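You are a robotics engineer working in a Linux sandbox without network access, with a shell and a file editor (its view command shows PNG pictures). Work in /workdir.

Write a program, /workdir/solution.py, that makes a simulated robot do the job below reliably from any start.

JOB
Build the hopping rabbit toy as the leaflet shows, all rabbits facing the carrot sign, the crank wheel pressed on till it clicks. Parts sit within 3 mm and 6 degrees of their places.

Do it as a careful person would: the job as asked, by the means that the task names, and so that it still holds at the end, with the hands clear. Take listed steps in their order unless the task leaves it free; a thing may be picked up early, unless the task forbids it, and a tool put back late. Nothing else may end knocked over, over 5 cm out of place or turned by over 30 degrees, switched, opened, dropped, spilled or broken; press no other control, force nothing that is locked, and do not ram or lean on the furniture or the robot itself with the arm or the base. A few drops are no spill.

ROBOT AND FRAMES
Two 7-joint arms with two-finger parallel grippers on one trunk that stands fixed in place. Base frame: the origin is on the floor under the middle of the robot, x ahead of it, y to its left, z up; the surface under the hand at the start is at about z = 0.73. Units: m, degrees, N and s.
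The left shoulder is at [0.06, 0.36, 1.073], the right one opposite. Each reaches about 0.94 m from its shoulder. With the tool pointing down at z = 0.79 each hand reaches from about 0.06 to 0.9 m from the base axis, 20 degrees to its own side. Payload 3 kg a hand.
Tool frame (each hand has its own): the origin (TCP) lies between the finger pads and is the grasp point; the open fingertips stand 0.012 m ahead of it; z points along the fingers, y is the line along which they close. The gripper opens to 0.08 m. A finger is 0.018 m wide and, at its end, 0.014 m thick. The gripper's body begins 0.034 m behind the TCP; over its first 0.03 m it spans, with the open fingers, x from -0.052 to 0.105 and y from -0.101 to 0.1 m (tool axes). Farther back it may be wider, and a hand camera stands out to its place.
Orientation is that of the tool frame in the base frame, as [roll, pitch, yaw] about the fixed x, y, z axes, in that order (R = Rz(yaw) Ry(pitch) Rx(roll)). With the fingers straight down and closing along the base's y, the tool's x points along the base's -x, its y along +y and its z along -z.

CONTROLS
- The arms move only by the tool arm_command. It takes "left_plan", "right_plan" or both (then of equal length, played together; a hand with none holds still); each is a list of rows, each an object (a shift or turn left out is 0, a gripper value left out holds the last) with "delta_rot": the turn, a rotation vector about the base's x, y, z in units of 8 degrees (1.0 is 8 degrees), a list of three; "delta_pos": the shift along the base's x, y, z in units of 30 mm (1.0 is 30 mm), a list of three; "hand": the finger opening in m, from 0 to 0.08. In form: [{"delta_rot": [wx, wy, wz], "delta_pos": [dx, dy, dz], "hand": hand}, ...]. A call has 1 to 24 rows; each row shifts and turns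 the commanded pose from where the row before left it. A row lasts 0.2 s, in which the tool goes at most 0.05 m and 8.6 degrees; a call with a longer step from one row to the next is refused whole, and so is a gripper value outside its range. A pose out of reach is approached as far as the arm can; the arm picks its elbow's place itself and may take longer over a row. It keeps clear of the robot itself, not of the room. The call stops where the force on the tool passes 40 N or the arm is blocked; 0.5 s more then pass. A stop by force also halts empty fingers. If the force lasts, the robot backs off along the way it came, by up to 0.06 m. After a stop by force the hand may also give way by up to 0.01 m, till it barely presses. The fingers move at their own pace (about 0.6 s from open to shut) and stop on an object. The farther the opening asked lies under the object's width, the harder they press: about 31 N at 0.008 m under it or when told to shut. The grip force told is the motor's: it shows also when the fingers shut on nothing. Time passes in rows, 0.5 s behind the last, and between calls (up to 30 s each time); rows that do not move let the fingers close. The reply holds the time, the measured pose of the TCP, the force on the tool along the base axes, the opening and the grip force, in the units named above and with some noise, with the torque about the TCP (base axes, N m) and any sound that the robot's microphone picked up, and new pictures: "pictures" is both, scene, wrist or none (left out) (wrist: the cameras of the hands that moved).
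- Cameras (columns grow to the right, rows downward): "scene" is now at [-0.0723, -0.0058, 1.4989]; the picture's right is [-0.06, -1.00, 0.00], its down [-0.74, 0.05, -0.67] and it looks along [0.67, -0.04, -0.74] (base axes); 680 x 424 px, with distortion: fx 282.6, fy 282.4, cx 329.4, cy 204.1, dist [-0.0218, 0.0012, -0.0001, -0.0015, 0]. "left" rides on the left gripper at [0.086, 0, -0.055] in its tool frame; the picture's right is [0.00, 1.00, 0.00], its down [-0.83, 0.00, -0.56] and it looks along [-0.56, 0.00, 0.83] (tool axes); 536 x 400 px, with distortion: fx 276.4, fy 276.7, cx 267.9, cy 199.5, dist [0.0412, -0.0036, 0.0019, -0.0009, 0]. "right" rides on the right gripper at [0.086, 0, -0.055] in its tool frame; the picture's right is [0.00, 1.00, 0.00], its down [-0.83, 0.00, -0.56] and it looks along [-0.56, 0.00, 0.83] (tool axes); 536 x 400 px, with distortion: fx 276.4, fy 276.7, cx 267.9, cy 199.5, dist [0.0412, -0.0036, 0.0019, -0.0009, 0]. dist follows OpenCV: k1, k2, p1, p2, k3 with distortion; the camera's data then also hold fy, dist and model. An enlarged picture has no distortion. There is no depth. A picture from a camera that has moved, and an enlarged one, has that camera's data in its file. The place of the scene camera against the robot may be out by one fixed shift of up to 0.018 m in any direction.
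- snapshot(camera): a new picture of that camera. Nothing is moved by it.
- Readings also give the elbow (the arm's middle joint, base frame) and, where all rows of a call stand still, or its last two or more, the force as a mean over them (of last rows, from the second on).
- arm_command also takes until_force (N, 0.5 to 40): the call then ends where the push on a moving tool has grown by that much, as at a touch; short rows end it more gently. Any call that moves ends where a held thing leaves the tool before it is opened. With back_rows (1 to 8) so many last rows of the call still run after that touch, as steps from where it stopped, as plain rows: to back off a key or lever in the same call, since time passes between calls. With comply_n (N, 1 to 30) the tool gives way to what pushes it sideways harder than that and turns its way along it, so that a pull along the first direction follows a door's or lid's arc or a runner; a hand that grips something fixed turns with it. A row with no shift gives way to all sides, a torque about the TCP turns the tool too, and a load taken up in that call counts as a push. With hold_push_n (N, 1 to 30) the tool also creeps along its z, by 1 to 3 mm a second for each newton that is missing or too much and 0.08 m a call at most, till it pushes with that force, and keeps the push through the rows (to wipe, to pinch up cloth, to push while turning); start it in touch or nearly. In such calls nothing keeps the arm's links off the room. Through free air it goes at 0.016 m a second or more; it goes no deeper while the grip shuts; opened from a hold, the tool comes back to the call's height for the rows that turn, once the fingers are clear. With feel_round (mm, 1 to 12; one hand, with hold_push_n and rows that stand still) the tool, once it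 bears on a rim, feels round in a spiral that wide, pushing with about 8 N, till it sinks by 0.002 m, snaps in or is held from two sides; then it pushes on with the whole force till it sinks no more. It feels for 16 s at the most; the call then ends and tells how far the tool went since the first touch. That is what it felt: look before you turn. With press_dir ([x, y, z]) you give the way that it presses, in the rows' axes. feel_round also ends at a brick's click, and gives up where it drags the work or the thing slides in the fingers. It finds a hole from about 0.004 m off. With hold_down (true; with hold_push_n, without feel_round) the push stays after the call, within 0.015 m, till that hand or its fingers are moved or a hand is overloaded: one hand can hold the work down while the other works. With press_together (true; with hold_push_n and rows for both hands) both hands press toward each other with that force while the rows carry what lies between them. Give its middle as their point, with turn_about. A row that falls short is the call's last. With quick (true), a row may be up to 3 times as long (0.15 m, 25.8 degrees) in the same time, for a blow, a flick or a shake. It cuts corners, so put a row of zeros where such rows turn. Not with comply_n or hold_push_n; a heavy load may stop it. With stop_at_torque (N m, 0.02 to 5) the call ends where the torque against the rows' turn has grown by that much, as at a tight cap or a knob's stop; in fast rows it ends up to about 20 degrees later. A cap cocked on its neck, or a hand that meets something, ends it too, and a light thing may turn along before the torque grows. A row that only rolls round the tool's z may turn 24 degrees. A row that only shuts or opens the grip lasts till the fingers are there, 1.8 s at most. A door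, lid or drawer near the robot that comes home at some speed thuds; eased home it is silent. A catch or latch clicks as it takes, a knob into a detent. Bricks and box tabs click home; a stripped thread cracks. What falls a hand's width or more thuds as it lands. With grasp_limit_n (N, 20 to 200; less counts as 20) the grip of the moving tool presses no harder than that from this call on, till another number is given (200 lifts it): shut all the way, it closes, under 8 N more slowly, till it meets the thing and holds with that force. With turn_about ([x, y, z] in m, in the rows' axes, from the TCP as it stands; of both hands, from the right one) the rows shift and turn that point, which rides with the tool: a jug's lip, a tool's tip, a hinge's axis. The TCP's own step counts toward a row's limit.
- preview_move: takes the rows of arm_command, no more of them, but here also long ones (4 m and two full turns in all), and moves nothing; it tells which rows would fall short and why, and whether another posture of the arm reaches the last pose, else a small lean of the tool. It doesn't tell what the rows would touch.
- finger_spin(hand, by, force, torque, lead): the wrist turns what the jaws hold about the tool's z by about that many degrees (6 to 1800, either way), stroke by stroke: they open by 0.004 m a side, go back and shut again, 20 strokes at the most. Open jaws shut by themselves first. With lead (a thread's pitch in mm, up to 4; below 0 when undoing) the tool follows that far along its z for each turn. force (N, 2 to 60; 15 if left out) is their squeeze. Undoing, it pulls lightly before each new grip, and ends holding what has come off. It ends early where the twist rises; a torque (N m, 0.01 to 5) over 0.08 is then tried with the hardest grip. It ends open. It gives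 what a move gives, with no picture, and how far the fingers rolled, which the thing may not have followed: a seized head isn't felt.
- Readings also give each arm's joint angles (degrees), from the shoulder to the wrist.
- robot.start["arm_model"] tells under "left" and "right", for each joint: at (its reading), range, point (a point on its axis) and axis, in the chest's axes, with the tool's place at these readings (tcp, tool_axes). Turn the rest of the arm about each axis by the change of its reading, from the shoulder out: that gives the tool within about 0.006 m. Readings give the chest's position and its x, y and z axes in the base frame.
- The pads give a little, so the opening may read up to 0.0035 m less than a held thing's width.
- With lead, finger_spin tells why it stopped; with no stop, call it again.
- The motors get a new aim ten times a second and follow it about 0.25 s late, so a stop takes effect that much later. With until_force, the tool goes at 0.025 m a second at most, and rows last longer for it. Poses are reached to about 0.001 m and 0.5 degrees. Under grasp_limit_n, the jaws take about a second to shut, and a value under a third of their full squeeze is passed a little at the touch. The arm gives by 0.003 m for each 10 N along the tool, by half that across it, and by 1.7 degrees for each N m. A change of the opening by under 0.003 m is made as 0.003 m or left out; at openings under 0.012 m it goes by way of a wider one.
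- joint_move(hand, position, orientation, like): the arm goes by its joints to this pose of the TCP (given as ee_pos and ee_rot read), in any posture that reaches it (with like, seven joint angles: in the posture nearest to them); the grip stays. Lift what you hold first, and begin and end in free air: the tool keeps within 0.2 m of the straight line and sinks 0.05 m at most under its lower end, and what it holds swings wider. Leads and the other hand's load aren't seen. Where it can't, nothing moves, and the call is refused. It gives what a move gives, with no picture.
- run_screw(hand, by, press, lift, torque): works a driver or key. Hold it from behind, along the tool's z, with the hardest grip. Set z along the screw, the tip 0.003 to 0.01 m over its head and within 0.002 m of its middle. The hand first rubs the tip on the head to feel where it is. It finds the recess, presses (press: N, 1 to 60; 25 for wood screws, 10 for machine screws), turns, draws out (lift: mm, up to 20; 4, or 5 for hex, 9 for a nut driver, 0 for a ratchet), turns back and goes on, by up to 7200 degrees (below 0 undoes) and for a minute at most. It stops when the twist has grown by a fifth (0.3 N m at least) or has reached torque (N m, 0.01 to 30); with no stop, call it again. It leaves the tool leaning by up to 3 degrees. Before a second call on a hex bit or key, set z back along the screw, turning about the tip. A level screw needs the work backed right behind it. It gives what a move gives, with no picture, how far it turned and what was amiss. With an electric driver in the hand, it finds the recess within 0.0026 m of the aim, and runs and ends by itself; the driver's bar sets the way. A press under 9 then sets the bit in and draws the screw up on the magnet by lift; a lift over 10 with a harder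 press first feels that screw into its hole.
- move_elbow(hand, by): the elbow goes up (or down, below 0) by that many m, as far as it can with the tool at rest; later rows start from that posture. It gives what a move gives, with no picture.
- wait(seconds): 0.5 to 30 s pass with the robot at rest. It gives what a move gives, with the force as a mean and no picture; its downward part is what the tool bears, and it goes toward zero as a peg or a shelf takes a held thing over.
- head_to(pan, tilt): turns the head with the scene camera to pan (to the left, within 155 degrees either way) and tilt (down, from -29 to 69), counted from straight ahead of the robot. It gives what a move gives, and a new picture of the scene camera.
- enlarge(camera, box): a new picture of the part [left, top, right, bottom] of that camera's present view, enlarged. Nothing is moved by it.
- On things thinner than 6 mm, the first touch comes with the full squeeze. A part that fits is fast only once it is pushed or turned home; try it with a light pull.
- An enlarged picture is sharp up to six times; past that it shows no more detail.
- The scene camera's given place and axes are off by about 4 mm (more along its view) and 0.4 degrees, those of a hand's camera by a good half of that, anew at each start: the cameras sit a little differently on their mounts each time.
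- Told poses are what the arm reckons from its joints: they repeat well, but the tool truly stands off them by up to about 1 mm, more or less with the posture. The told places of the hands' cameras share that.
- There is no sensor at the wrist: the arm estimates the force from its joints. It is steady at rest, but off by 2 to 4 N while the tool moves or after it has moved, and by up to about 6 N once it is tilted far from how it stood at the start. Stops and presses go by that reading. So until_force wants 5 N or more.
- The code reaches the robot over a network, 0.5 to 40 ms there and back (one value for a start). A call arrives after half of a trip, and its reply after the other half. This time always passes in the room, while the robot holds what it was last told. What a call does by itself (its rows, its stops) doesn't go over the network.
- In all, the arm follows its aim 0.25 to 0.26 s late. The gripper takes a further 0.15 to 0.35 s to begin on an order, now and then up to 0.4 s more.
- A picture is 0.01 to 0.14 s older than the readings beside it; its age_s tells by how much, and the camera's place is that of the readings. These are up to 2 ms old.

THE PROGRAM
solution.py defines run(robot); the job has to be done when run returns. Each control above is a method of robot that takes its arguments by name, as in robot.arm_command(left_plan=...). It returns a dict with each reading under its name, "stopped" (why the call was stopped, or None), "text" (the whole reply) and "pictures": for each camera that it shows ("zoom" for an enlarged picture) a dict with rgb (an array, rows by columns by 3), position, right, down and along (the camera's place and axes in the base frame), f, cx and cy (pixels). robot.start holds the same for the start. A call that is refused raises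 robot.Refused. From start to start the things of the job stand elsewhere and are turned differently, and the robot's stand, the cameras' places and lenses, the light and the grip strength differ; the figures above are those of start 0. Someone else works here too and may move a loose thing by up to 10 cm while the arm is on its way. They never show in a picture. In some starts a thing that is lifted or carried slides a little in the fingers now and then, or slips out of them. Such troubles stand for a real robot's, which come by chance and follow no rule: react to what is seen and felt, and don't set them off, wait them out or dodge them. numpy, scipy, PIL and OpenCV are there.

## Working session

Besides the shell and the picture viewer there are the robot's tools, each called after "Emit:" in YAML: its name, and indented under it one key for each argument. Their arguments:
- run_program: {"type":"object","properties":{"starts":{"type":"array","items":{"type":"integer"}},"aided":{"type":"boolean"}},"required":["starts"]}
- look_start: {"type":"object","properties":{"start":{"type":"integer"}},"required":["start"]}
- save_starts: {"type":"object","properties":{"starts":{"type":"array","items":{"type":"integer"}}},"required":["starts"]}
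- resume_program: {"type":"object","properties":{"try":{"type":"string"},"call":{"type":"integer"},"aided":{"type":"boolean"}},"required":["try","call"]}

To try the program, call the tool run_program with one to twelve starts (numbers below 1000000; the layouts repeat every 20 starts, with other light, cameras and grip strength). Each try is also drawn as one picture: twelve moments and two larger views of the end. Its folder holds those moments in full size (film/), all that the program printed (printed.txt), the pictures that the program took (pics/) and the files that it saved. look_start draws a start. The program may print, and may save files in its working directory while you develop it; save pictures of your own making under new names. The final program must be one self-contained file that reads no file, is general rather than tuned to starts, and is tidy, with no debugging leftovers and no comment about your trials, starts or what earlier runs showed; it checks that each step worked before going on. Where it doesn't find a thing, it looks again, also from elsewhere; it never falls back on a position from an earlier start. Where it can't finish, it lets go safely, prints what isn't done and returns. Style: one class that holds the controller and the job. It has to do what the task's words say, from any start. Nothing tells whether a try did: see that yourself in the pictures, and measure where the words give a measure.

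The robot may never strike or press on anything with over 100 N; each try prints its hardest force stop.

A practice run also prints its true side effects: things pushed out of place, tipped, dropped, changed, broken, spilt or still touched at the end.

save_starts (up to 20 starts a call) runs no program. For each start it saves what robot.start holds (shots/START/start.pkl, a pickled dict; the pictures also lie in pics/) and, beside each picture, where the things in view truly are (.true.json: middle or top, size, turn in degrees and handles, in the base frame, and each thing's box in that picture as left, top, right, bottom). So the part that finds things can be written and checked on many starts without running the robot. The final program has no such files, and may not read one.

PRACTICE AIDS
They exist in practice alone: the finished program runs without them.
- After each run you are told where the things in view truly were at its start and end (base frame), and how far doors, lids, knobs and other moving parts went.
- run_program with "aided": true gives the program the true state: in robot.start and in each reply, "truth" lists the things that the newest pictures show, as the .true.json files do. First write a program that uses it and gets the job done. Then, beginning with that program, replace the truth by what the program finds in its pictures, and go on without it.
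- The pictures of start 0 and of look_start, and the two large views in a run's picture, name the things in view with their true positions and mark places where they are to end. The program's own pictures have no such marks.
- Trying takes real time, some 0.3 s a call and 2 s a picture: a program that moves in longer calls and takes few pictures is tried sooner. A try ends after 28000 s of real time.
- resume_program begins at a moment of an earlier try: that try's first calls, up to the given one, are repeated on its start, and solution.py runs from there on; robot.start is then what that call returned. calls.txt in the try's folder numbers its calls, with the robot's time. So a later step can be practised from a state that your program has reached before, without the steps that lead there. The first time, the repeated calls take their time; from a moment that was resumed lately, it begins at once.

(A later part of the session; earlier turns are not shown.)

View /workdir/pics/t.png

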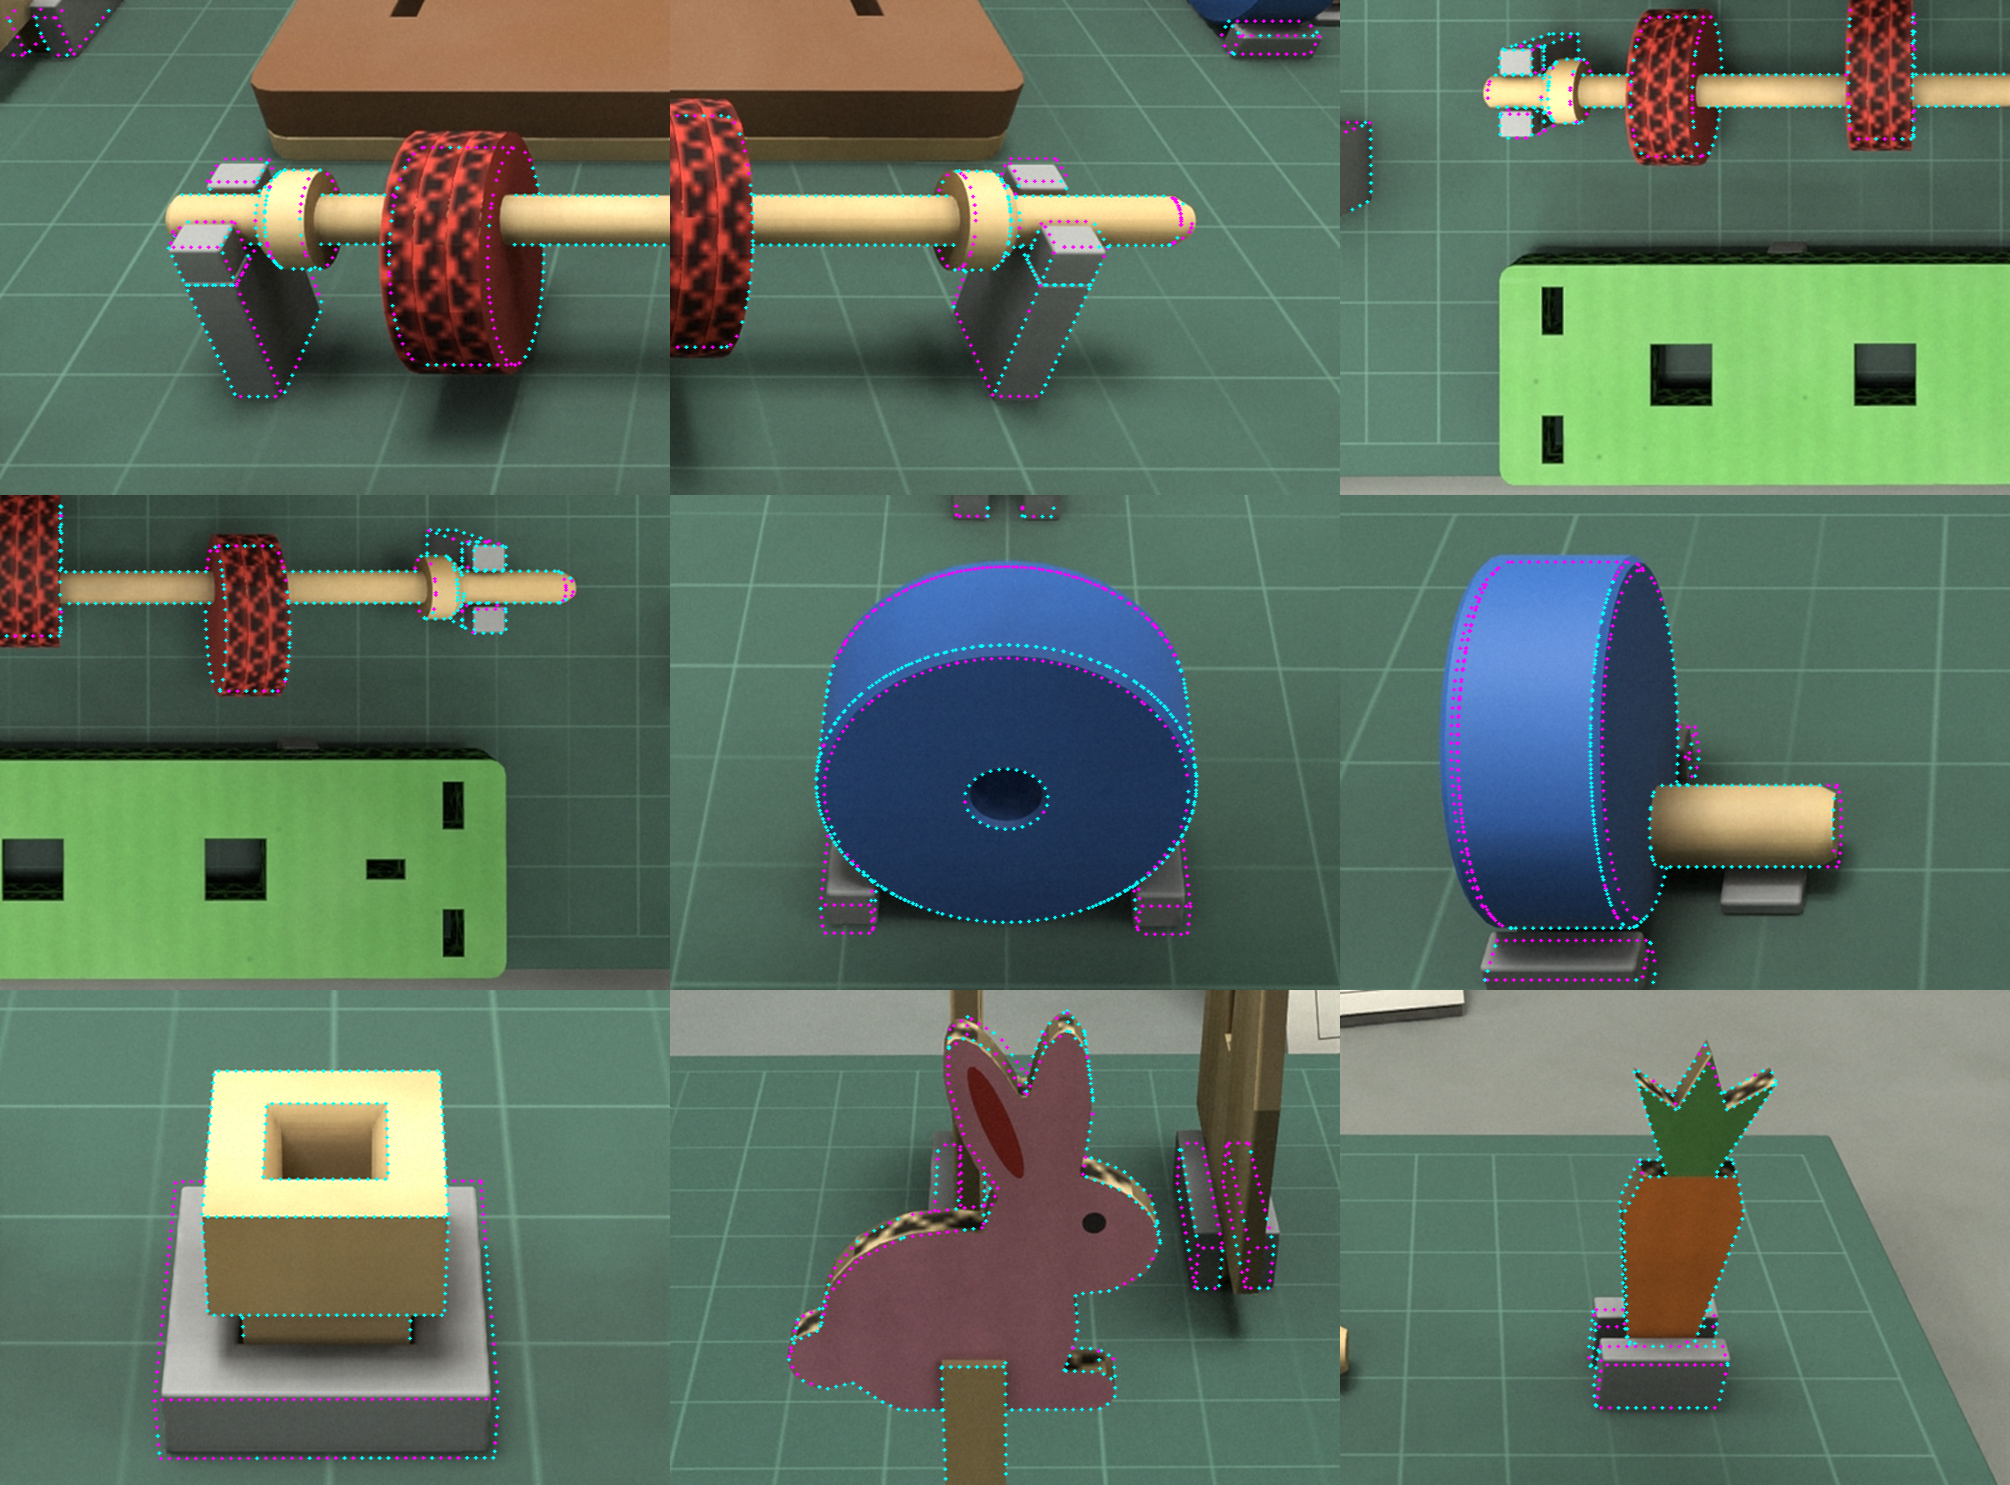

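```bash
cd /workdir && ls -la . src dev runs
```

```text
.:
total 44
drwxr-xr-x  8 agent agent 4096 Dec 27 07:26 .
drwxr-xr-x 22 root  root  4096 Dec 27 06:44 ..
drwxr-xr-x  2 agent agent 4096 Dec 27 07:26 dev
drwxr-xr-x  2 agent agent 4096 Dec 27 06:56 pics
drwxr-xr-x 15 agent agent 4096 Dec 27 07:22 runs
drwxr-xr-x 22 agent agent 4096 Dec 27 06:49 shots
-rw-r--r--  1 agent agent 3855 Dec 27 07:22 solution.py
drwxr-xr-x  2 agent agent 4096 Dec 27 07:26 src
drwxr-xr-x  3 agent agent 4096 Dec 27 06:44 start0
-rw-r--r--  1 agent agent  725 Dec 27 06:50 tab.py

dev:
total 80
drwxr-xr-x 2 agent agent 4096 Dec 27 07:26 .
drwxr-xr-x 8 agent agent 4096 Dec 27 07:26 ..
-rw-r--r-- 1 agent agent 2613 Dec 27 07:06 base.py
-rw-r--r-- 1 agent agent 3455 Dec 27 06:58 calgrid.py
-rw-r--r-- 1 agent agent  699 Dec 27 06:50 e1.py
-rw-r--r-- 1 agent agent  367 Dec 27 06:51 e2.py
-rw-r--r-- 1 agent agent 2288 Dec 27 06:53 e3.py
-rw-r--r-- 1 agent agent  624 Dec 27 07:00 e4.py
-rw-r--r-- 1 agent agent 1578 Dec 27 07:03 e5.py
-rw-r--r-- 1 agent agent 2563 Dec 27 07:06 e6.py
-rw-r--r-- 1 agent agent 1204 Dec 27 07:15 e7.py
-rw-r--r-- 1 agent agent 1242 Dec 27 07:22 e8.py
-rw-r--r-- 1 agent agent 2834 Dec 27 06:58 meas1.py
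-rw-r--r-- 1 agent agent 1822 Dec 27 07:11 meas2.py
-rw-r--r-- 1 agent agent  670 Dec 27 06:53 mont.py
-rw-r--r-- 1 agent agent  792 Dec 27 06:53 rect.py
-rw-r--r-- 1 agent agent  659 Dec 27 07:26 t1.py
-rw-r--r-- 1 agent agent 1349 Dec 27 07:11 util.py
-rw-r--r-- 1 agent agent 1438 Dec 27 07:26 vis.py
-rw-r--r-- 1 agent agent 1275 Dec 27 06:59 zoomchk.py

runs:
total 60
drwxr-xr-x 15 agent agent 4096 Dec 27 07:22 .
drwxr-xr-x  8 agent agent 4096 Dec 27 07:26 ..
drwxr-xr-x  3 agent agent 4096 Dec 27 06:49 002_start1
drwxr-xr-x  4 agent agent 4096 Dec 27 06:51 003_start0
drwxr-xr-x  4 agent agent 4096 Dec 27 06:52 004_start0
drwxr-xr-x  4 agent agent 4096 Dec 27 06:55 005_start0
drwxr-xr-x  4 agent agent 4096 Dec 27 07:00 006_start0
drwxr-xr-x  4 agent agent 4096 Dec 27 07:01 007_start0
drwxr-xr-x  4 agent agent 4096 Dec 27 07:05 008_start0
drwxr-xr-x  4 agent agent 4096 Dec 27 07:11 009_start0
drwxr-xr-x  4 agent agent 4096 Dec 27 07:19 010_start12
drwxr-xr-x  4 agent agent 4096 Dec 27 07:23 011_start11
drwxr-xr-x  4 agent agent 4096 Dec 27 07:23 011_start25
drwxr-xr-x  4 agent agent 4096 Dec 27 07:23 011_start3
drwxr-xr-x  4 agent agent 4096 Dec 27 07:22 011_start47

src:
total 28
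drwxr-xr-x 2 agent agent 4096 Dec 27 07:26 .
drwxr-xr-x 8 agent agent 4096 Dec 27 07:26 ..
-rw-r--r-- 1 agent agent 6795 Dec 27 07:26 10_geom.py
-rw-r--r-- 1 agent agent 3993 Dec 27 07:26 20_kit.py
-rw-r--r-- 1 agent agent 5684 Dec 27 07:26 30_vision.py
```

```bash
cd /workdir && cat src/10_geom.py src/20_kit.py
```

```text
"""Builds the hopping rabbit toy.

Every part is known by its shape. Its pose is found by fitting the shape's edges to
the cameras' pictures, in its holder, in the fingers and on the toy.

Lengths are in mm and angles in degrees. A pose is a 4 x 4 matrix. The axes of the mat,
the toy and each upright part are: x away from the reader, y to the left, z up.
"""
from collections import namedtuple

import cv2
import numpy as np
from scipy.ndimage import gaussian_filter1d
from scipy.spatial.transform import Rotation


# ---------------------------------------------------------------- poses

def shift(x=0.0, y=0.0, z=0.0):
    pose = np.eye(4)
    pose[:3, 3] = x, y, z
    return pose


def turn(x=0.0, y=0.0, z=0.0):
    """The turn by this rotation vector."""
    pose = np.eye(4)
    pose[:3, :3] = Rotation.from_rotvec([x, y, z], degrees=True).as_matrix()
    return pose


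def step(six):
    return shift(*six[:3]) @ turn(*six[3:])


def inverse(pose):
    back = np.eye(4)
    back[:3, :3] = pose[:3, :3].T
    back[:3, 3] = -pose[:3, :3].T @ pose[:3, 3]
    return back


def rotation_vector(matrix):
    return Rotation.from_matrix(matrix[:3, :3]).as_rotvec(degrees=True)


def offset(pose, origin):
    """Shift and turn of a pose in the axes of another, as six numbers."""
    relative = inverse(origin) @ pose
    return np.r_[relative[:3, 3], rotation_vector(relative)]


def carry(pose, points):
    return points @ pose[:3, :3].T + pose[:3, 3]


def unit(vectors):
    return vectors / np.maximum(np.linalg.norm(vectors, axis=-1, keepdims=True), 1e-9)


def heading(pose):
    return np.degrees(np.arctan2(pose[1, 0] - pose[0, 1], pose[0, 0] + pose[1, 1]))


def levelled(pose):
    return shift(*pose[:3, 3]) @ turn(z=heading(pose))


# ---------------------------------------------------------------- shapes

Prism = namedtuple("Prism", "rings low high frame taper centre radius")
Shape = namedtuple("Shape", "prisms ends normals sharp corners")

ALONG_Z = np.eye(4)
ALONG_Y = np.array([[-1.0, 0, 0, 0], [0, 0, 1, 0], [0, 1, 0, 0], [0, 0, 0, 1]])
ALONG_X = np.array([[0.0, 0, 1, 0], [1, 0, 0, 0], [0, 1, 0, 0], [0, 0, 0, 1]])


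def rectangle(width, height, u=0.0, v=0.0):
    return np.array([[-1, -1], [1, -1], [1, 1], [-1, 1]]) * [width / 2, height / 2] + [u, v]


def circle(radius, u=0.0, v=0.0, sides=32):
    angles = np.arange(sides) * 2 * np.pi / sides
    return radius * np.c_[np.cos(angles), np.sin(angles)] + [u, v]


def rounded(width, height, radius):
    arcs = np.radians(np.arange(4)[:, None] * 90 + 180 + np.linspace(0, 90, 5))
    middles = rectangle(width - 2 * radius, height - 2 * radius)[:, None]
    return (middles + radius * np.stack([np.cos(arcs), np.sin(arcs)], -1)).reshape(-1, 2)


def mirrored(right_half):
    half = np.array(right_half, float)
    return np.vstack([half, half[half[:, 0] > 0][::-1] * [-1, 1]])


def prism(outline, low, high, frame=ALONG_Z, holes=(), taper=(1.0, 1.0)):
    """An anticlockwise outline drawn out from low to high along the frame's z."""
    outline = np.array(outline, float)
    middle = (outline.min(0) + outline.max(0)) / 2
    radius = np.hypot(np.linalg.norm(outline - middle, axis=1).max(), (high - low) / 2)
    centre = carry(frame, np.r_[middle, (low + high) / 2])
    return Prism([outline] + [hole[::-1] for hole in holes], low, high, frame, taper, centre, radius)


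def block(x, y, z):
    return prism(rectangle(x[1] - x[0], y[1] - y[0], np.mean(x), np.mean(y)), *z)


def prism_edges(body):
    """Each edge as its ends, the normals of its two faces, and whether it is a crease."""
    edges = []
    up = np.array([0.0, 0.0, 1.0])
    for index, ring in enumerate(body.rings):
        middle = ring.mean(0)
        low, high = (np.c_[middle + (ring - middle) * (1 if index else scale), np.full(len(ring), z)]
                     for scale, z in zip(body.taper, (body.low, body.high)))
        sides = unit(np.cross(np.roll(low, -1, 0) - low, high - low))
        for i, side in enumerate(sides):
            j = (i + 1) % len(ring)
            edges.append((low[i], low[j], -up, -up if index else side, True))
            edges.append((high[i], high[j], up, up if index else side, True))
            if index == 0:
                edges.append((low[i], high[i], sides[i - 1], side, sides[i - 1] @ side < 0.87))
    spin = body.frame[:3, :3]
    return [(carry(body.frame, np.array([a, b])), np.array([spin @ m, spin @ n]), crease)
            for a, b, m, n, crease in edges]


def shape(*prisms, lines=None):
    """Prisms as one rigid thing; with lines, these stand for its edges."""
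    if lines is None:
        edges = [edge for body in prisms for edge in prism_edges(body)]
    else:
        edges = [(np.array(line, float), np.zeros((2, 3)), True) for line in lines]
    ends, normals, sharp = (np.array(column) for column in zip(*edges))
    return Shape(prisms, ends, normals, sharp, np.unique(ends.reshape(-1, 3).round(2), axis=0))


def hidden_by(body, points, eye):
    """Which of the points the prism hides from the eye (all in the prism's frame)."""
    ray = eye - points
    rise = np.where(np.abs(ray[:, 2]) < 1e-9, 1e-9, ray[:, 2])
    caps = np.sort((np.array([[body.low], [body.high]]) - points[:, 2]) / rise, axis=0)
    enter, leave = np.maximum(caps[0], 0.3 / np.linalg.norm(ray, axis=1)), np.minimum(caps[1], 1.0)
    start = (points + ray * enter[:, None])[:, None, :2]
    run = (ray * (leave - enter)[:, None])[:, None, :2]
    middle = body.rings[0].mean(0)
    rings = [middle + (body.rings[0] - middle) * min(body.taper)] + body.rings[1:]
    corner = np.vstack(rings)
    side = np.vstack([np.roll(ring, -1, 0) for ring in rings]) - corner
    gap = corner - start
    cross = run[..., 0] * side[:, 1] - run[..., 1] * side[:, 0]
    cross = np.where(np.abs(cross) < 1e-12, 1e-12, cross)
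    on_ray = (gap[..., 0] * side[:, 1] - gap[..., 1] * side[:, 0]) / cross
    on_side = (gap[..., 0] * run[..., 1] - gap[..., 1] * run[..., 0]) / cross
    crossing = (on_ray > 0) & (on_side >= 0) & (on_side < 1)
    return (leave > enter) & ((crossing & (on_ray < 1)).any(1) | (crossing.sum(1) % 2 == 1))


def in_sight(points, eye, scene):
    """Which points the eye sees past the scene's (shape, pose) pairs."""
    seen = np.ones(len(points), bool)
    ray = unit(points - eye)
    reach = np.linalg.norm(points - eye, axis=1)
    for thing, pose in scene:
        for body in thing.prisms:
            centre = carry(pose, body.centre) - eye
            depth = ray @ centre
            near = seen & (centre @ centre - depth ** 2 < body.radius ** 2) & (depth - body.radius < reach)
            if near.any():
                back = inverse(pose @ body.frame)
                seen[near] = ~hidden_by(body, carry(back, points[near]), carry(back, eye))
    return seen


# ---------------------------------------------------------------- the kit

WALL_Y = 100.0
CAM_Y = (66.0, 12.0, -42.0)
CARROT_Y = -82.0
CAM_RADIUS = 18.0
CAM_CENTRES = ((0.0, -8.0), (6.93, 4.0), (-6.93, 4.0))

PLINTH = shape(prism(rounded(100, 250, 6), 0, 18, holes=[rectangle(44.5, 5.5, 0, y) for y in (WALL_Y, -WALL_Y)]))
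WALL = shape(prism(mirrored([
    (19.5, 0), (22, 3.5), (22, 11), (40, 11), (40, 51), (29, 93), (23, 93), (23, 104.5), (20.5, 108),
    (13.5, 108), (11, 104.5), (11, 93), (7.8, 93), (4.3, 89), (4.3, 45)]), -2.5, 2.5, ALONG_Y))
SHAFT = shape(
    prism(circle(4), -123.5, 111, ALONG_Y),
    prism(circle(4), -126, -123.5, ALONG_Y, taper=(0.68, 1)),
    prism(circle(8), 89, 94.5, ALONG_Y),
    prism(circle(8), 94.5, 97, ALONG_Y, taper=(1, 0.7)),
    prism(circle(8), -94.5, -89, ALONG_Y),
    prism(circle(8), -97, -94.5, ALONG_Y, taper=(0.7, 1)),
    *[prism(circle(CAM_RADIUS, -x, z), y - 7.5, y + 7.5, ALONG_Y) for y, (x, z) in zip(CAM_Y, CAM_CENTRES)])
CRANK = shape(
    prism(circle(21.5, sides=48), -15, -1, ALONG_Y),
    prism(circle(21.5, sides=48), -1, 0, ALONG_Y, holes=[circle(4.7)], taper=(1, 0.955)),
    prism(circle(21.5, sides=48), -16, -15, ALONG_Y, taper=(0.955, 1)),
    prism(circle(5, 0, -13), -38, -16, ALONG_Y))
DECK = shape(prism(rounded(58, 228, 4), 0, 10, holes=(
    [rectangle(12.6, 5.6, x, y) for x in (17, -17) for y in (WALL_Y, -WALL_Y)]
    + [rectangle(16.4, 16.4, 0, y) for y in CAM_Y] + [rectangle(5.4, 10.4, 0, CARROT_Y)])))
GUIDE = shape(
    prism(rectangle(16, 16), 0, 2.5, taper=(13 / 16, 1)),
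    prism(rectangle(16, 16), 2.5, 14),
    prism(rectangle(22, 22), 14, 26, holes=[rectangle(11.4, 11.4)]))
RABBIT = shape(
    prism(rectangle(8, 8), 0, 2.5, taper=(0.68, 1)),
    prism(rectangle(8, 8), 2.5, 70),
    prism([(-16, 62), (9.5, 62), (12, 63.5), (15.5, 66.5), (19, 65.5), (22, 67), (23.3, 70), (22.3, 73), (19, 74.7),
           (17.5, 80), (13.5, 85), (8, 88), (-1.5, 89.3), (-3.2, 94.5), (0.5, 101), (2.2, 108), (2, 112), (0, 113.3),
           (-3.5, 111), (-6.5, 106.3), (-8.5, 112), (-11, 114), (-13, 111.5), (-14, 105), (-13, 96.2), (-18, 94),
           (-21.5, 90.5), (-22.5, 87), (-21, 83), (-17, 80.3), (-12.6, 79.8), (-13, 74), (-11.5, 68.2), (-16, 68),
           (-18, 66.5), (-18, 63.5)], -2.5, 2.5, ALONG_X))
CARROT = shape(prism(mirrored([
    (3, 0), (5, 3), (5, 13), (6.5, 13), (10.5, 44), (8, 52), (4, 52), (11, 70), (4, 65), (0, 74)]), -2.5, 2.5, ALONG_X))
MAT = shape(block((-160, 160), (-350, 350), (-20, 0)))
HOLDERS = shape(
    *[block((48, 92), (y + side * 5.3 - 2.5, y + side * 5.3 + 2.5), (0, 10)) for y in (190, 245) for side in (1, -1)],
    *[block((-81, -59), (y - 11, y + 11), (0, 22)) for y in (170, 242, 314)],
    *[block((-86, -54), (y - 16, y + 16), (0, 8)) for y in (-185, -240, -295)],
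    *[block((-56, -34), (y - 4, y + 4), (0, 26)) for y in (104, -104)],
    *[block((x - 3, x + 3), (y - 4, y + 4), (26, 34)) for x in (-53, -37) for y in (104, -104)],
    *[block((x - 2.5, x + 2.5), (-302, -278), (0, 12)) for x in (64.7, 75.3)],
    *[block((x - 3, x + 3), (-207, -189), (0, 5)) for x in (51, 89)])

Part = namedtuple("Part", "shape home seat")
PARTS = {
    "plinth": Part(PLINTH, (60, 0, 0), (0, 0, 0)),
    "right wall": Part(WALL, (70, 190, 0), (0, -WALL_Y, 7)),
    "left wall": Part(WALL, (70, 245, 0), (0, WALL_Y, 7)),
    "cam shaft": Part(SHAFT, (-45, 0, 30), (0, 0, 56)),
    "crank wheel": Part(CRANK, (70, -190, 21.5), (0, -112, 56)),
    "deck": Part(DECK, (-122, 0, 10), (0, 0, 100)),
    "left guide": Part(GUIDE, (-70, -185, 0), (0, CAM_Y[0], 96)),
    "middle guide": Part(GUIDE, (-70, -240, 0), (0, CAM_Y[1], 96)),
    "right guide": Part(GUIDE, (-70, -295, 0), (0, CAM_Y[2], 96)),
    "yellow rabbit": Part(RABBIT, (-70, 314, 0), (0, CAM_Y[2], 74)),
    "pink rabbit": Part(RABBIT, (-70, 242, 0), (0, CAM_Y[1], 74)),
    "white rabbit": Part(RABBIT, (-70, 170, 0), (0, CAM_Y[0], 74)),
    "carrot sign": Part(CARROT, (70, -290, 0), (0, CARROT_Y, 97)),
}
```

```bash
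cd /workdir && cat src/30_vision.py dev/vis.py dev/t1.py dev/base.py dev/mont.py dev/util.py
```

```text
# ---------------------------------------------------------------- pictures

View = namedtuple("View", "image camera focal centre dist scene")
Fit = namedtuple("Fit", "pose match samples")


def project(view, points):
    """Pixel coordinates and depths of points given in the base frame."""
    local = (points - view.camera[:3, 3]) @ view.camera[:3, :3]
    depth = np.maximum(local[..., 2], 1e-3)
    x, y = np.clip(local[..., 0] / depth, -2, 2), np.clip(local[..., 1] / depth, -2, 2)
    k1, k2, p1, p2, k3 = view.dist
    r = x * x + y * y
    bulge = 1 + r * (k1 + r * (k2 + r * k3))
    bent = np.stack([x * bulge + 2 * p1 * x * y + p2 * (r + 2 * x * x),
                     y * bulge + p1 * (r + 2 * y * y) + 2 * p2 * x * y], -1)
    return bent * view.focal + view.centre, local[..., 2]


def in_frame(view, pixels, margin):
    height, width = view.image.shape[:2]
    return ((pixels > margin) & (pixels < np.array([width, height]) - 1 - margin)).all(-1)


def sample(image, pixels):
    flat = pixels.reshape(len(pixels), -1, 2).astype(np.float32)
    values = cv2.remap(image, flat, None, cv2.INTER_LINEAR, borderMode=cv2.BORDER_REPLICATE)
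    return values.reshape(*pixels.shape[:-1], -1)


def edge_points(thing, pose, view, others=(), spacing=7.0):
    """Points on the thing's visible edges (in its frame), and the edges' normals in the picture."""
    eye = view.camera[:3, 3]
    sight = unit(carry(inverse(pose), eye) - thing.ends.mean(1))
    facing = np.einsum("efk,ek->ef", thing.normals, sight)
    front = facing >= 0
    drawn = (front[:, 0] != front[:, 1]) | (thing.sharp & (facing.min(1) >= 0))
    ends = thing.ends[drawn]
    pixels, depth = project(view, carry(pose, ends))
    length = np.linalg.norm(pixels[:, 1] - pixels[:, 0], axis=1) * (depth.max(1) > 10)
    total = np.r_[0, np.cumsum(np.minimum(length, 4000))]
    marks = np.arange(spacing / 2, total[-1], spacing)
    edge = np.searchsorted(total, marks) - 1
    part = (marks - total[edge]) / np.diff(total)[edge]
    run = ends[edge, 1] - ends[edge, 0]
    points = ends[edge, 0] + run * part[:, None]
    pixels, depth = project(view, carry(pose, points))
    keep = in_frame(view, pixels, 4) & (depth > 20)
    keep[keep] = in_sight(carry(pose, points[keep]), eye, [(thing, pose), *others, *view.scene])
    tangent = unit(project(view, carry(pose, points[keep] + 0.05 * unit(run[keep])))[0] - pixels[keep])
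    return points[keep], tangent[:, ::-1] * [1, -1]


def edges_near(view, pixels, normals, span):
    """Along each normal the four best steps in colour: their distances and strengths."""
    across = np.arange(-span - 3, span + 3.1, 0.5)
    along = np.linspace(-3, 3, 5)
    tangents = normals[:, ::-1] * [-1, 1]
    grid = (pixels[:, None, None] + across[:, None, None] * normals[:, None, None]
            + along[:, None] * tangents[:, None, None])
    slope = gaussian_filter1d(sample(view.image, grid).mean(2), 1.6, axis=1, order=1)
    strength = 2 * np.linalg.norm(slope, axis=2)
    before, here, after = strength[:, :-2], strength[:, 1:-1], strength[:, 2:]
    peaks = np.where((here > before) & (here >= after) & (here > 2.5), here, 0)
    place = across[1:-1] + 0.25 * (before - after) / np.minimum(before - 2 * here + after, -1e-6)
    best = np.argsort(-peaks / (1 + (across[1:-1] / span) ** 2), axis=1)[:, :4]
    return np.take_along_axis(place, best, 1), np.take_along_axis(peaks, best, 1)


def pixel_slopes(view, pose, points, normals):
    """How far the points move along their normals for a small shift and turn of the pose."""
    to_camera = inverse(view.camera) @ pose
    local = carry(to_camera, points)
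    flat = normals * view.focal / local[:, 2:]
    push = np.c_[flat, -(flat * local[:, :2]).sum(1) / local[:, 2]] @ to_camera[:3, :3]
    return np.c_[push, np.radians(np.cross(points, push))]


def fit(thing, guess, views, spread, others=(), spans=(2.5, 0.8), prior=None):
    """Draws the thing's edges onto those in the views, from up to the spans away.

    The spread tells how far the pose may be from the prior, in the prior's shifts and turns.
    """
    prior = guess if prior is None else prior
    pose, match, count = guess, 0.0, 0
    stiffness = np.diag(np.asarray(spread, float) ** -2.0)
    for span in spans:
        rows = []
        for view in views:
            points, normals = edge_points(thing, pose, view, others)
            if len(points):
                pixels, depth = project(view, carry(pose, points))
                reach = float(np.clip(span * view.focal[0] / np.median(depth), 2, 30))
                place, strength = edges_near(view, pixels, normals, reach)
                rows.append((pixel_slopes(view, pose, points, normals), place, strength, np.full(len(points), reach)))
        if not rows:
            return Fit(guess, 0.0, 0)
        slopes, place, strength, reach = (np.concatenate(column) for column in zip(*rows))
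        trust = strength / (strength + 6)
        away, change = offset(pose, prior), np.zeros(6)
        for share in np.geomspace(0.6, 0.08, 10):
            scale = np.maximum(reach * share, 0.6)[:, None]
            miss = place - (slopes @ change)[:, None]
            weight = trust / (1 + (miss / scale) ** 2) ** 2
            chosen = np.arange(len(miss)), weight.argmax(1)
            weighted = slopes.T * weight[chosen] / (4 * scale[:, 0] ** 2)
            change = np.linalg.solve(weighted @ slopes + stiffness, weighted @ place[chosen] - stiffness @ away)
        pose = pose @ step(change)
        miss = np.abs(place - (slopes @ change)[:, None])
        match, count = ((miss < 1.2) & (strength > 0)).any(1).mean(), len(miss)
    return Fit(pose, match, count)


import pickle,glob,os,sys,time
for f in sorted(glob.glob('/workdir/src/[123]*.py')): exec(open(f).read())
def load(f): return pickle.load(open(f+'.pkl','rb'))
def mkview(P,mount=np.eye(4),scene=()):
    C=np.eye(4); C[:3,:3]=Rotation.from_matrix(np.stack([P['right'],P['down'],P['along']],1)).as_matrix(); C[:3,3]=P['position']*1000
    return View(P['rgb'].astype('f4'),C@mount,np.array([P['f'],P.get('fy',P['f'])]),np.array([P['cx'],P['cy']])-0.5,P.get('dist',np.zeros(5)),list(scene))
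def draw(view,items,scale=2,gain=1.0):
    im=cv2.resize(np.clip(view.image[...,::-1]*gain,0,255).astype('u1'),None,fx=scale,fy=scale,interpolation=cv2.INTER_CUBIC)
    for k,(t,p) in enumerate(items):
        pts,n=edge_points(t,p,view,[it for j,it in enumerate(items) if j!=k])
        if not len(pts): continue
        q,_=project(view,carry(p,pts)); pl,st=edges_near(view,q,n,3); ok=((abs(pl)<1.2)&(st>0)).any(1)
        for a,o in zip((q+0.5)*scale-0.5,ok): cv2.circle(im,(int(a[0]*16),int(a[1]*16)),20,(255,255,0) if o else (255,0,255),-1,cv2.LINE_AA,4)
    return im[::-1,::-1]
def sheet(ims,cols,out):
    h=max(i.shape[0] for i in ims); w=max(i.shape[1] for i in ims)
    ims=[np.pad(i,((0,h-i.shape[0]),(0,w-i.shape[1]),(0,0))) for i in ims]
    while len(ims)%cols: ims.append(ims[0]*0)
    cv2.imwrite(out,np.vstack([np.hstack(ims[i:i+cols]) for i in range(0,len(ims),cols)]))
np.set_printoptions(precision=2,suppress=True,linewidth=160)
exec(open('dev/vis.py').read())
B=shift(615,-50,750); r='runs/005_start0/'
ims=[]
for n,part in (('c1','cam shaft'),('c2','cam shaft'),('h3','cam shaft'),('h4','cam shaft'),('f1','crank wheel'),('e1','crank wheel'),('d1','middle guide'),('a3','pink rabbit'),('e2','carrot sign')):
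    v=mkview(load(r+n)); P=PARTS[part]; g=B@shift(*P.home); t=time.time()
    F=fit(P.shape,g,[v],[2,2,2,.3,3 if 'c'==part[0] else .3,.3],[(HOLDERS,B)],spans=(4,2,0.8)); print(n,part,offset(F.pose,g),round(F.match,2),F.samples,round(time.time()-t,3))
    B2=shift(*(F.pose[:3,3]-g[:3,3]))@B
    ims.append(draw(v,[(P.shape,F.pose),(HOLDERS,B2)],1.25))
sheet(ims,3,'pics/t.png')
import numpy as np, cv2, pickle, time
from scipy.spatial.transform import Rotation as Rot

DOWN = np.diag([-1.0, 1.0, -1.0])
def rot(axis, deg):
    v = {'x':[1,0,0],'y':[0,1,0],'z':[0,0,1]}[axis] if isinstance(axis,str) else axis
    return Rot.from_rotvec(np.radians(deg)*np.array(v,float)).as_matrix()
CAMP = np.array([0.086,0,-0.055]); CAMA=np.array([-0.5614,0,0.8275])

class Dev:
    def __init__(s, robot):
        s.r = robot; s.last = robot.start; s.n=0
    def pose(s,h):
        return np.array(s.last[h+'_ee_pos']), Rot.from_euler('xyz', s.last[h+'_ee_rot'], degrees=True).as_matrix()
    def move(s,h,p,R=None,hand=None,step=0.04,ang=8.0,**kw):
        p0,R0=s.pose(h)
        R=R0 if R is None else R
        d=np.array(p)-p0; w=np.degrees(Rot.from_matrix(R@R0.T).as_rotvec())
        n=int(max(1,np.ceil(np.linalg.norm(d)/step),np.ceil(np.linalg.norm(w)/ang)))
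        row={'delta_pos':list(d/n/0.03),'delta_rot':list(w/n/8)}
        if hand is not None: row['hand']=hand
        while n>0:
            k=min(n,24); n-=k
            s.last=s.r.arm_command(**{h+'_plan':[row]*k},**kw)
            if s.last['stopped']: print('STOP',s.last['stopped']); break
        return s.last
    def grip(s,h,w,**kw):
        s.last=s.r.arm_command(**{h+'_plan':[{'hand':w}]},**kw); return s.last
    def keep(s,name,pic,rep=None):
        d=dict(pic); 
        if rep is not None: d['rep']={k:v for k,v in rep.items() if k!='pictures'}
        pickle.dump(d,open(name+'.pkl','wb'))
        cv2.imwrite(name+'.png',pic['rgb'][:,:,::-1])
    def snap(s,cam,name):
        r=s.r.snapshot(camera=cam); s.keep(name,r['pictures'][cam],r); return r['pictures'][cam]
    def zoom(s,cam,box,name):
        r=s.r.enlarge(camera=cam,box=[int(b) for b in box]); s.keep(name,r['pictures']['zoom'],r); return r['pictures']['zoom']
    def look(s,h,target,R,dist):
        p=np.array(target)-R@(CAMP+CAMA*dist)
        s.move(h,p,R)
        print('look',h,np.round(p,3),s.last[h+'_ee_pos'],s.last[h+'_ee_rot'],s.last[h+'_joint angles'])
    def zoom_at(s,cam,pt,half,name):
        h=cam; p,R=s.pose(h); c=R.T@(np.array(pt)-p)-CAMP
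        z=c@CAMA; u=267.9+276.4*c[1]/z; v=199.5+276.4*(c@np.array([-0.8275,0,-0.5614]))/z
        w=276.4*half/z; w=max(w,45); hh=w*0.746
        return s.zoom(cam,[max(0,u-w),max(0,v-hh),min(536,u+w),min(400,v+hh)],name)
    def w(s,t=0.5): s.last=s.r.wait(seconds=t); return s.last
    def fine(s,h,p,R,n=2):
        for i in range(n): s.move(h,p,R); s.w()
    def err(s,h,p,R):
        q,S=s.pose(h); return np.round((q-p)*1000,1),np.round(np.degrees(Rot.from_matrix(S@R.T).as_rotvec()),1)
import sys,cv2,numpy as np
# usage: mont.py out cols flip files...
out=sys.argv[1]; cols=int(sys.argv[2]); flip=int(sys.argv[3]); fs=sys.argv[4:]
ims=[]
for f in fs:
    im=cv2.imread(f)
    if flip: im=im[::-1,::-1].copy()
    c=np.zeros((400,536,3),np.uint8)
    s=min(400/im.shape[0],536/im.shape[1]); im=cv2.resize(im,None,fx=s,fy=s,interpolation=cv2.INTER_AREA) if abs(s-1)>0.02 else im[:400,:536]
    c[:im.shape[0],:im.shape[1]]=im[:400,:536]
    cv2.putText(c,f.split('/')[-1],(5,15),0,0.5,(0,255,255),1); ims.append(c)
while len(ims)%cols: ims.append(np.zeros_like(ims[0]))
cv2.imwrite(out,np.vstack([np.hstack(ims[i:i+cols]) for i in range(0,len(ims),cols)]))
import pickle,cv2,numpy as np,json
from scipy.spatial.transform import Rotation as Rot
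def load(f): return pickle.load(open(f+'.pkl','rb'))
def proj(P,X):
    d=X-P['position']; z=d@P['along']; x=(d@P['right'])/z; y=(d@P['down'])/z
    if 'dist' in P:
        k1,k2,p1,p2,k3=P['dist']; r=x*x+y*y; g=1+k1*r+k2*r*r+k3*r**3
        x,y=x*g+2*p1*x*y+p2*(r+2*x*x), y*g+p1*(r+2*y*y)+2*p2*x*y
    return np.stack([x*P['f']+P['cx']-0.5,y*P.get('fy',P['f'])+P['cy']-0.5],-1)
def rect(P,o,ex,ey,ur,vr,res):
    "image: columns along ex, rows along -ey; ranges mm"
    u=np.arange(ur[0],ur[1],res); v=np.arange(vr[1],vr[0],-res)
    X=np.array(o)+(u[None,:,None]*np.array(ex)+v[:,None,None]*np.array(ey))/1000
    q=proj(P,X).astype('f4')
    return cv2.remap(P['rgb'],q[...,0],q[...,1],cv2.INTER_CUBIC)[...,::-1].copy()
def ticks(im,ur,vr,res,step=10,lines=True):
    ov=im.copy()
    for u in np.arange(np.ceil(ur[0]/step)*step,ur[1],step):
        c=int(round((u-ur[0])/res)); cv2.line(ov,(c,0),(c,im.shape[0] if lines else 12),(255,255,0),1); cv2.putText(im,'%g'%u,(c+2,22),0,0.4,(0,255,255),1)
    for v in np.arange(np.ceil(vr[0]/step)*step,vr[1],step):
        r=int(round((vr[1]-v)/res)); cv2.line(ov,(0,r),(im.shape[1] if lines else 12,r),(255,255,0),1); cv2.putText(im,'%g'%v,(14,r-2),0,0.4,(0,255,255),1)
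    return cv2.addWeighted(im,0.7,ov,0.3,0)
```

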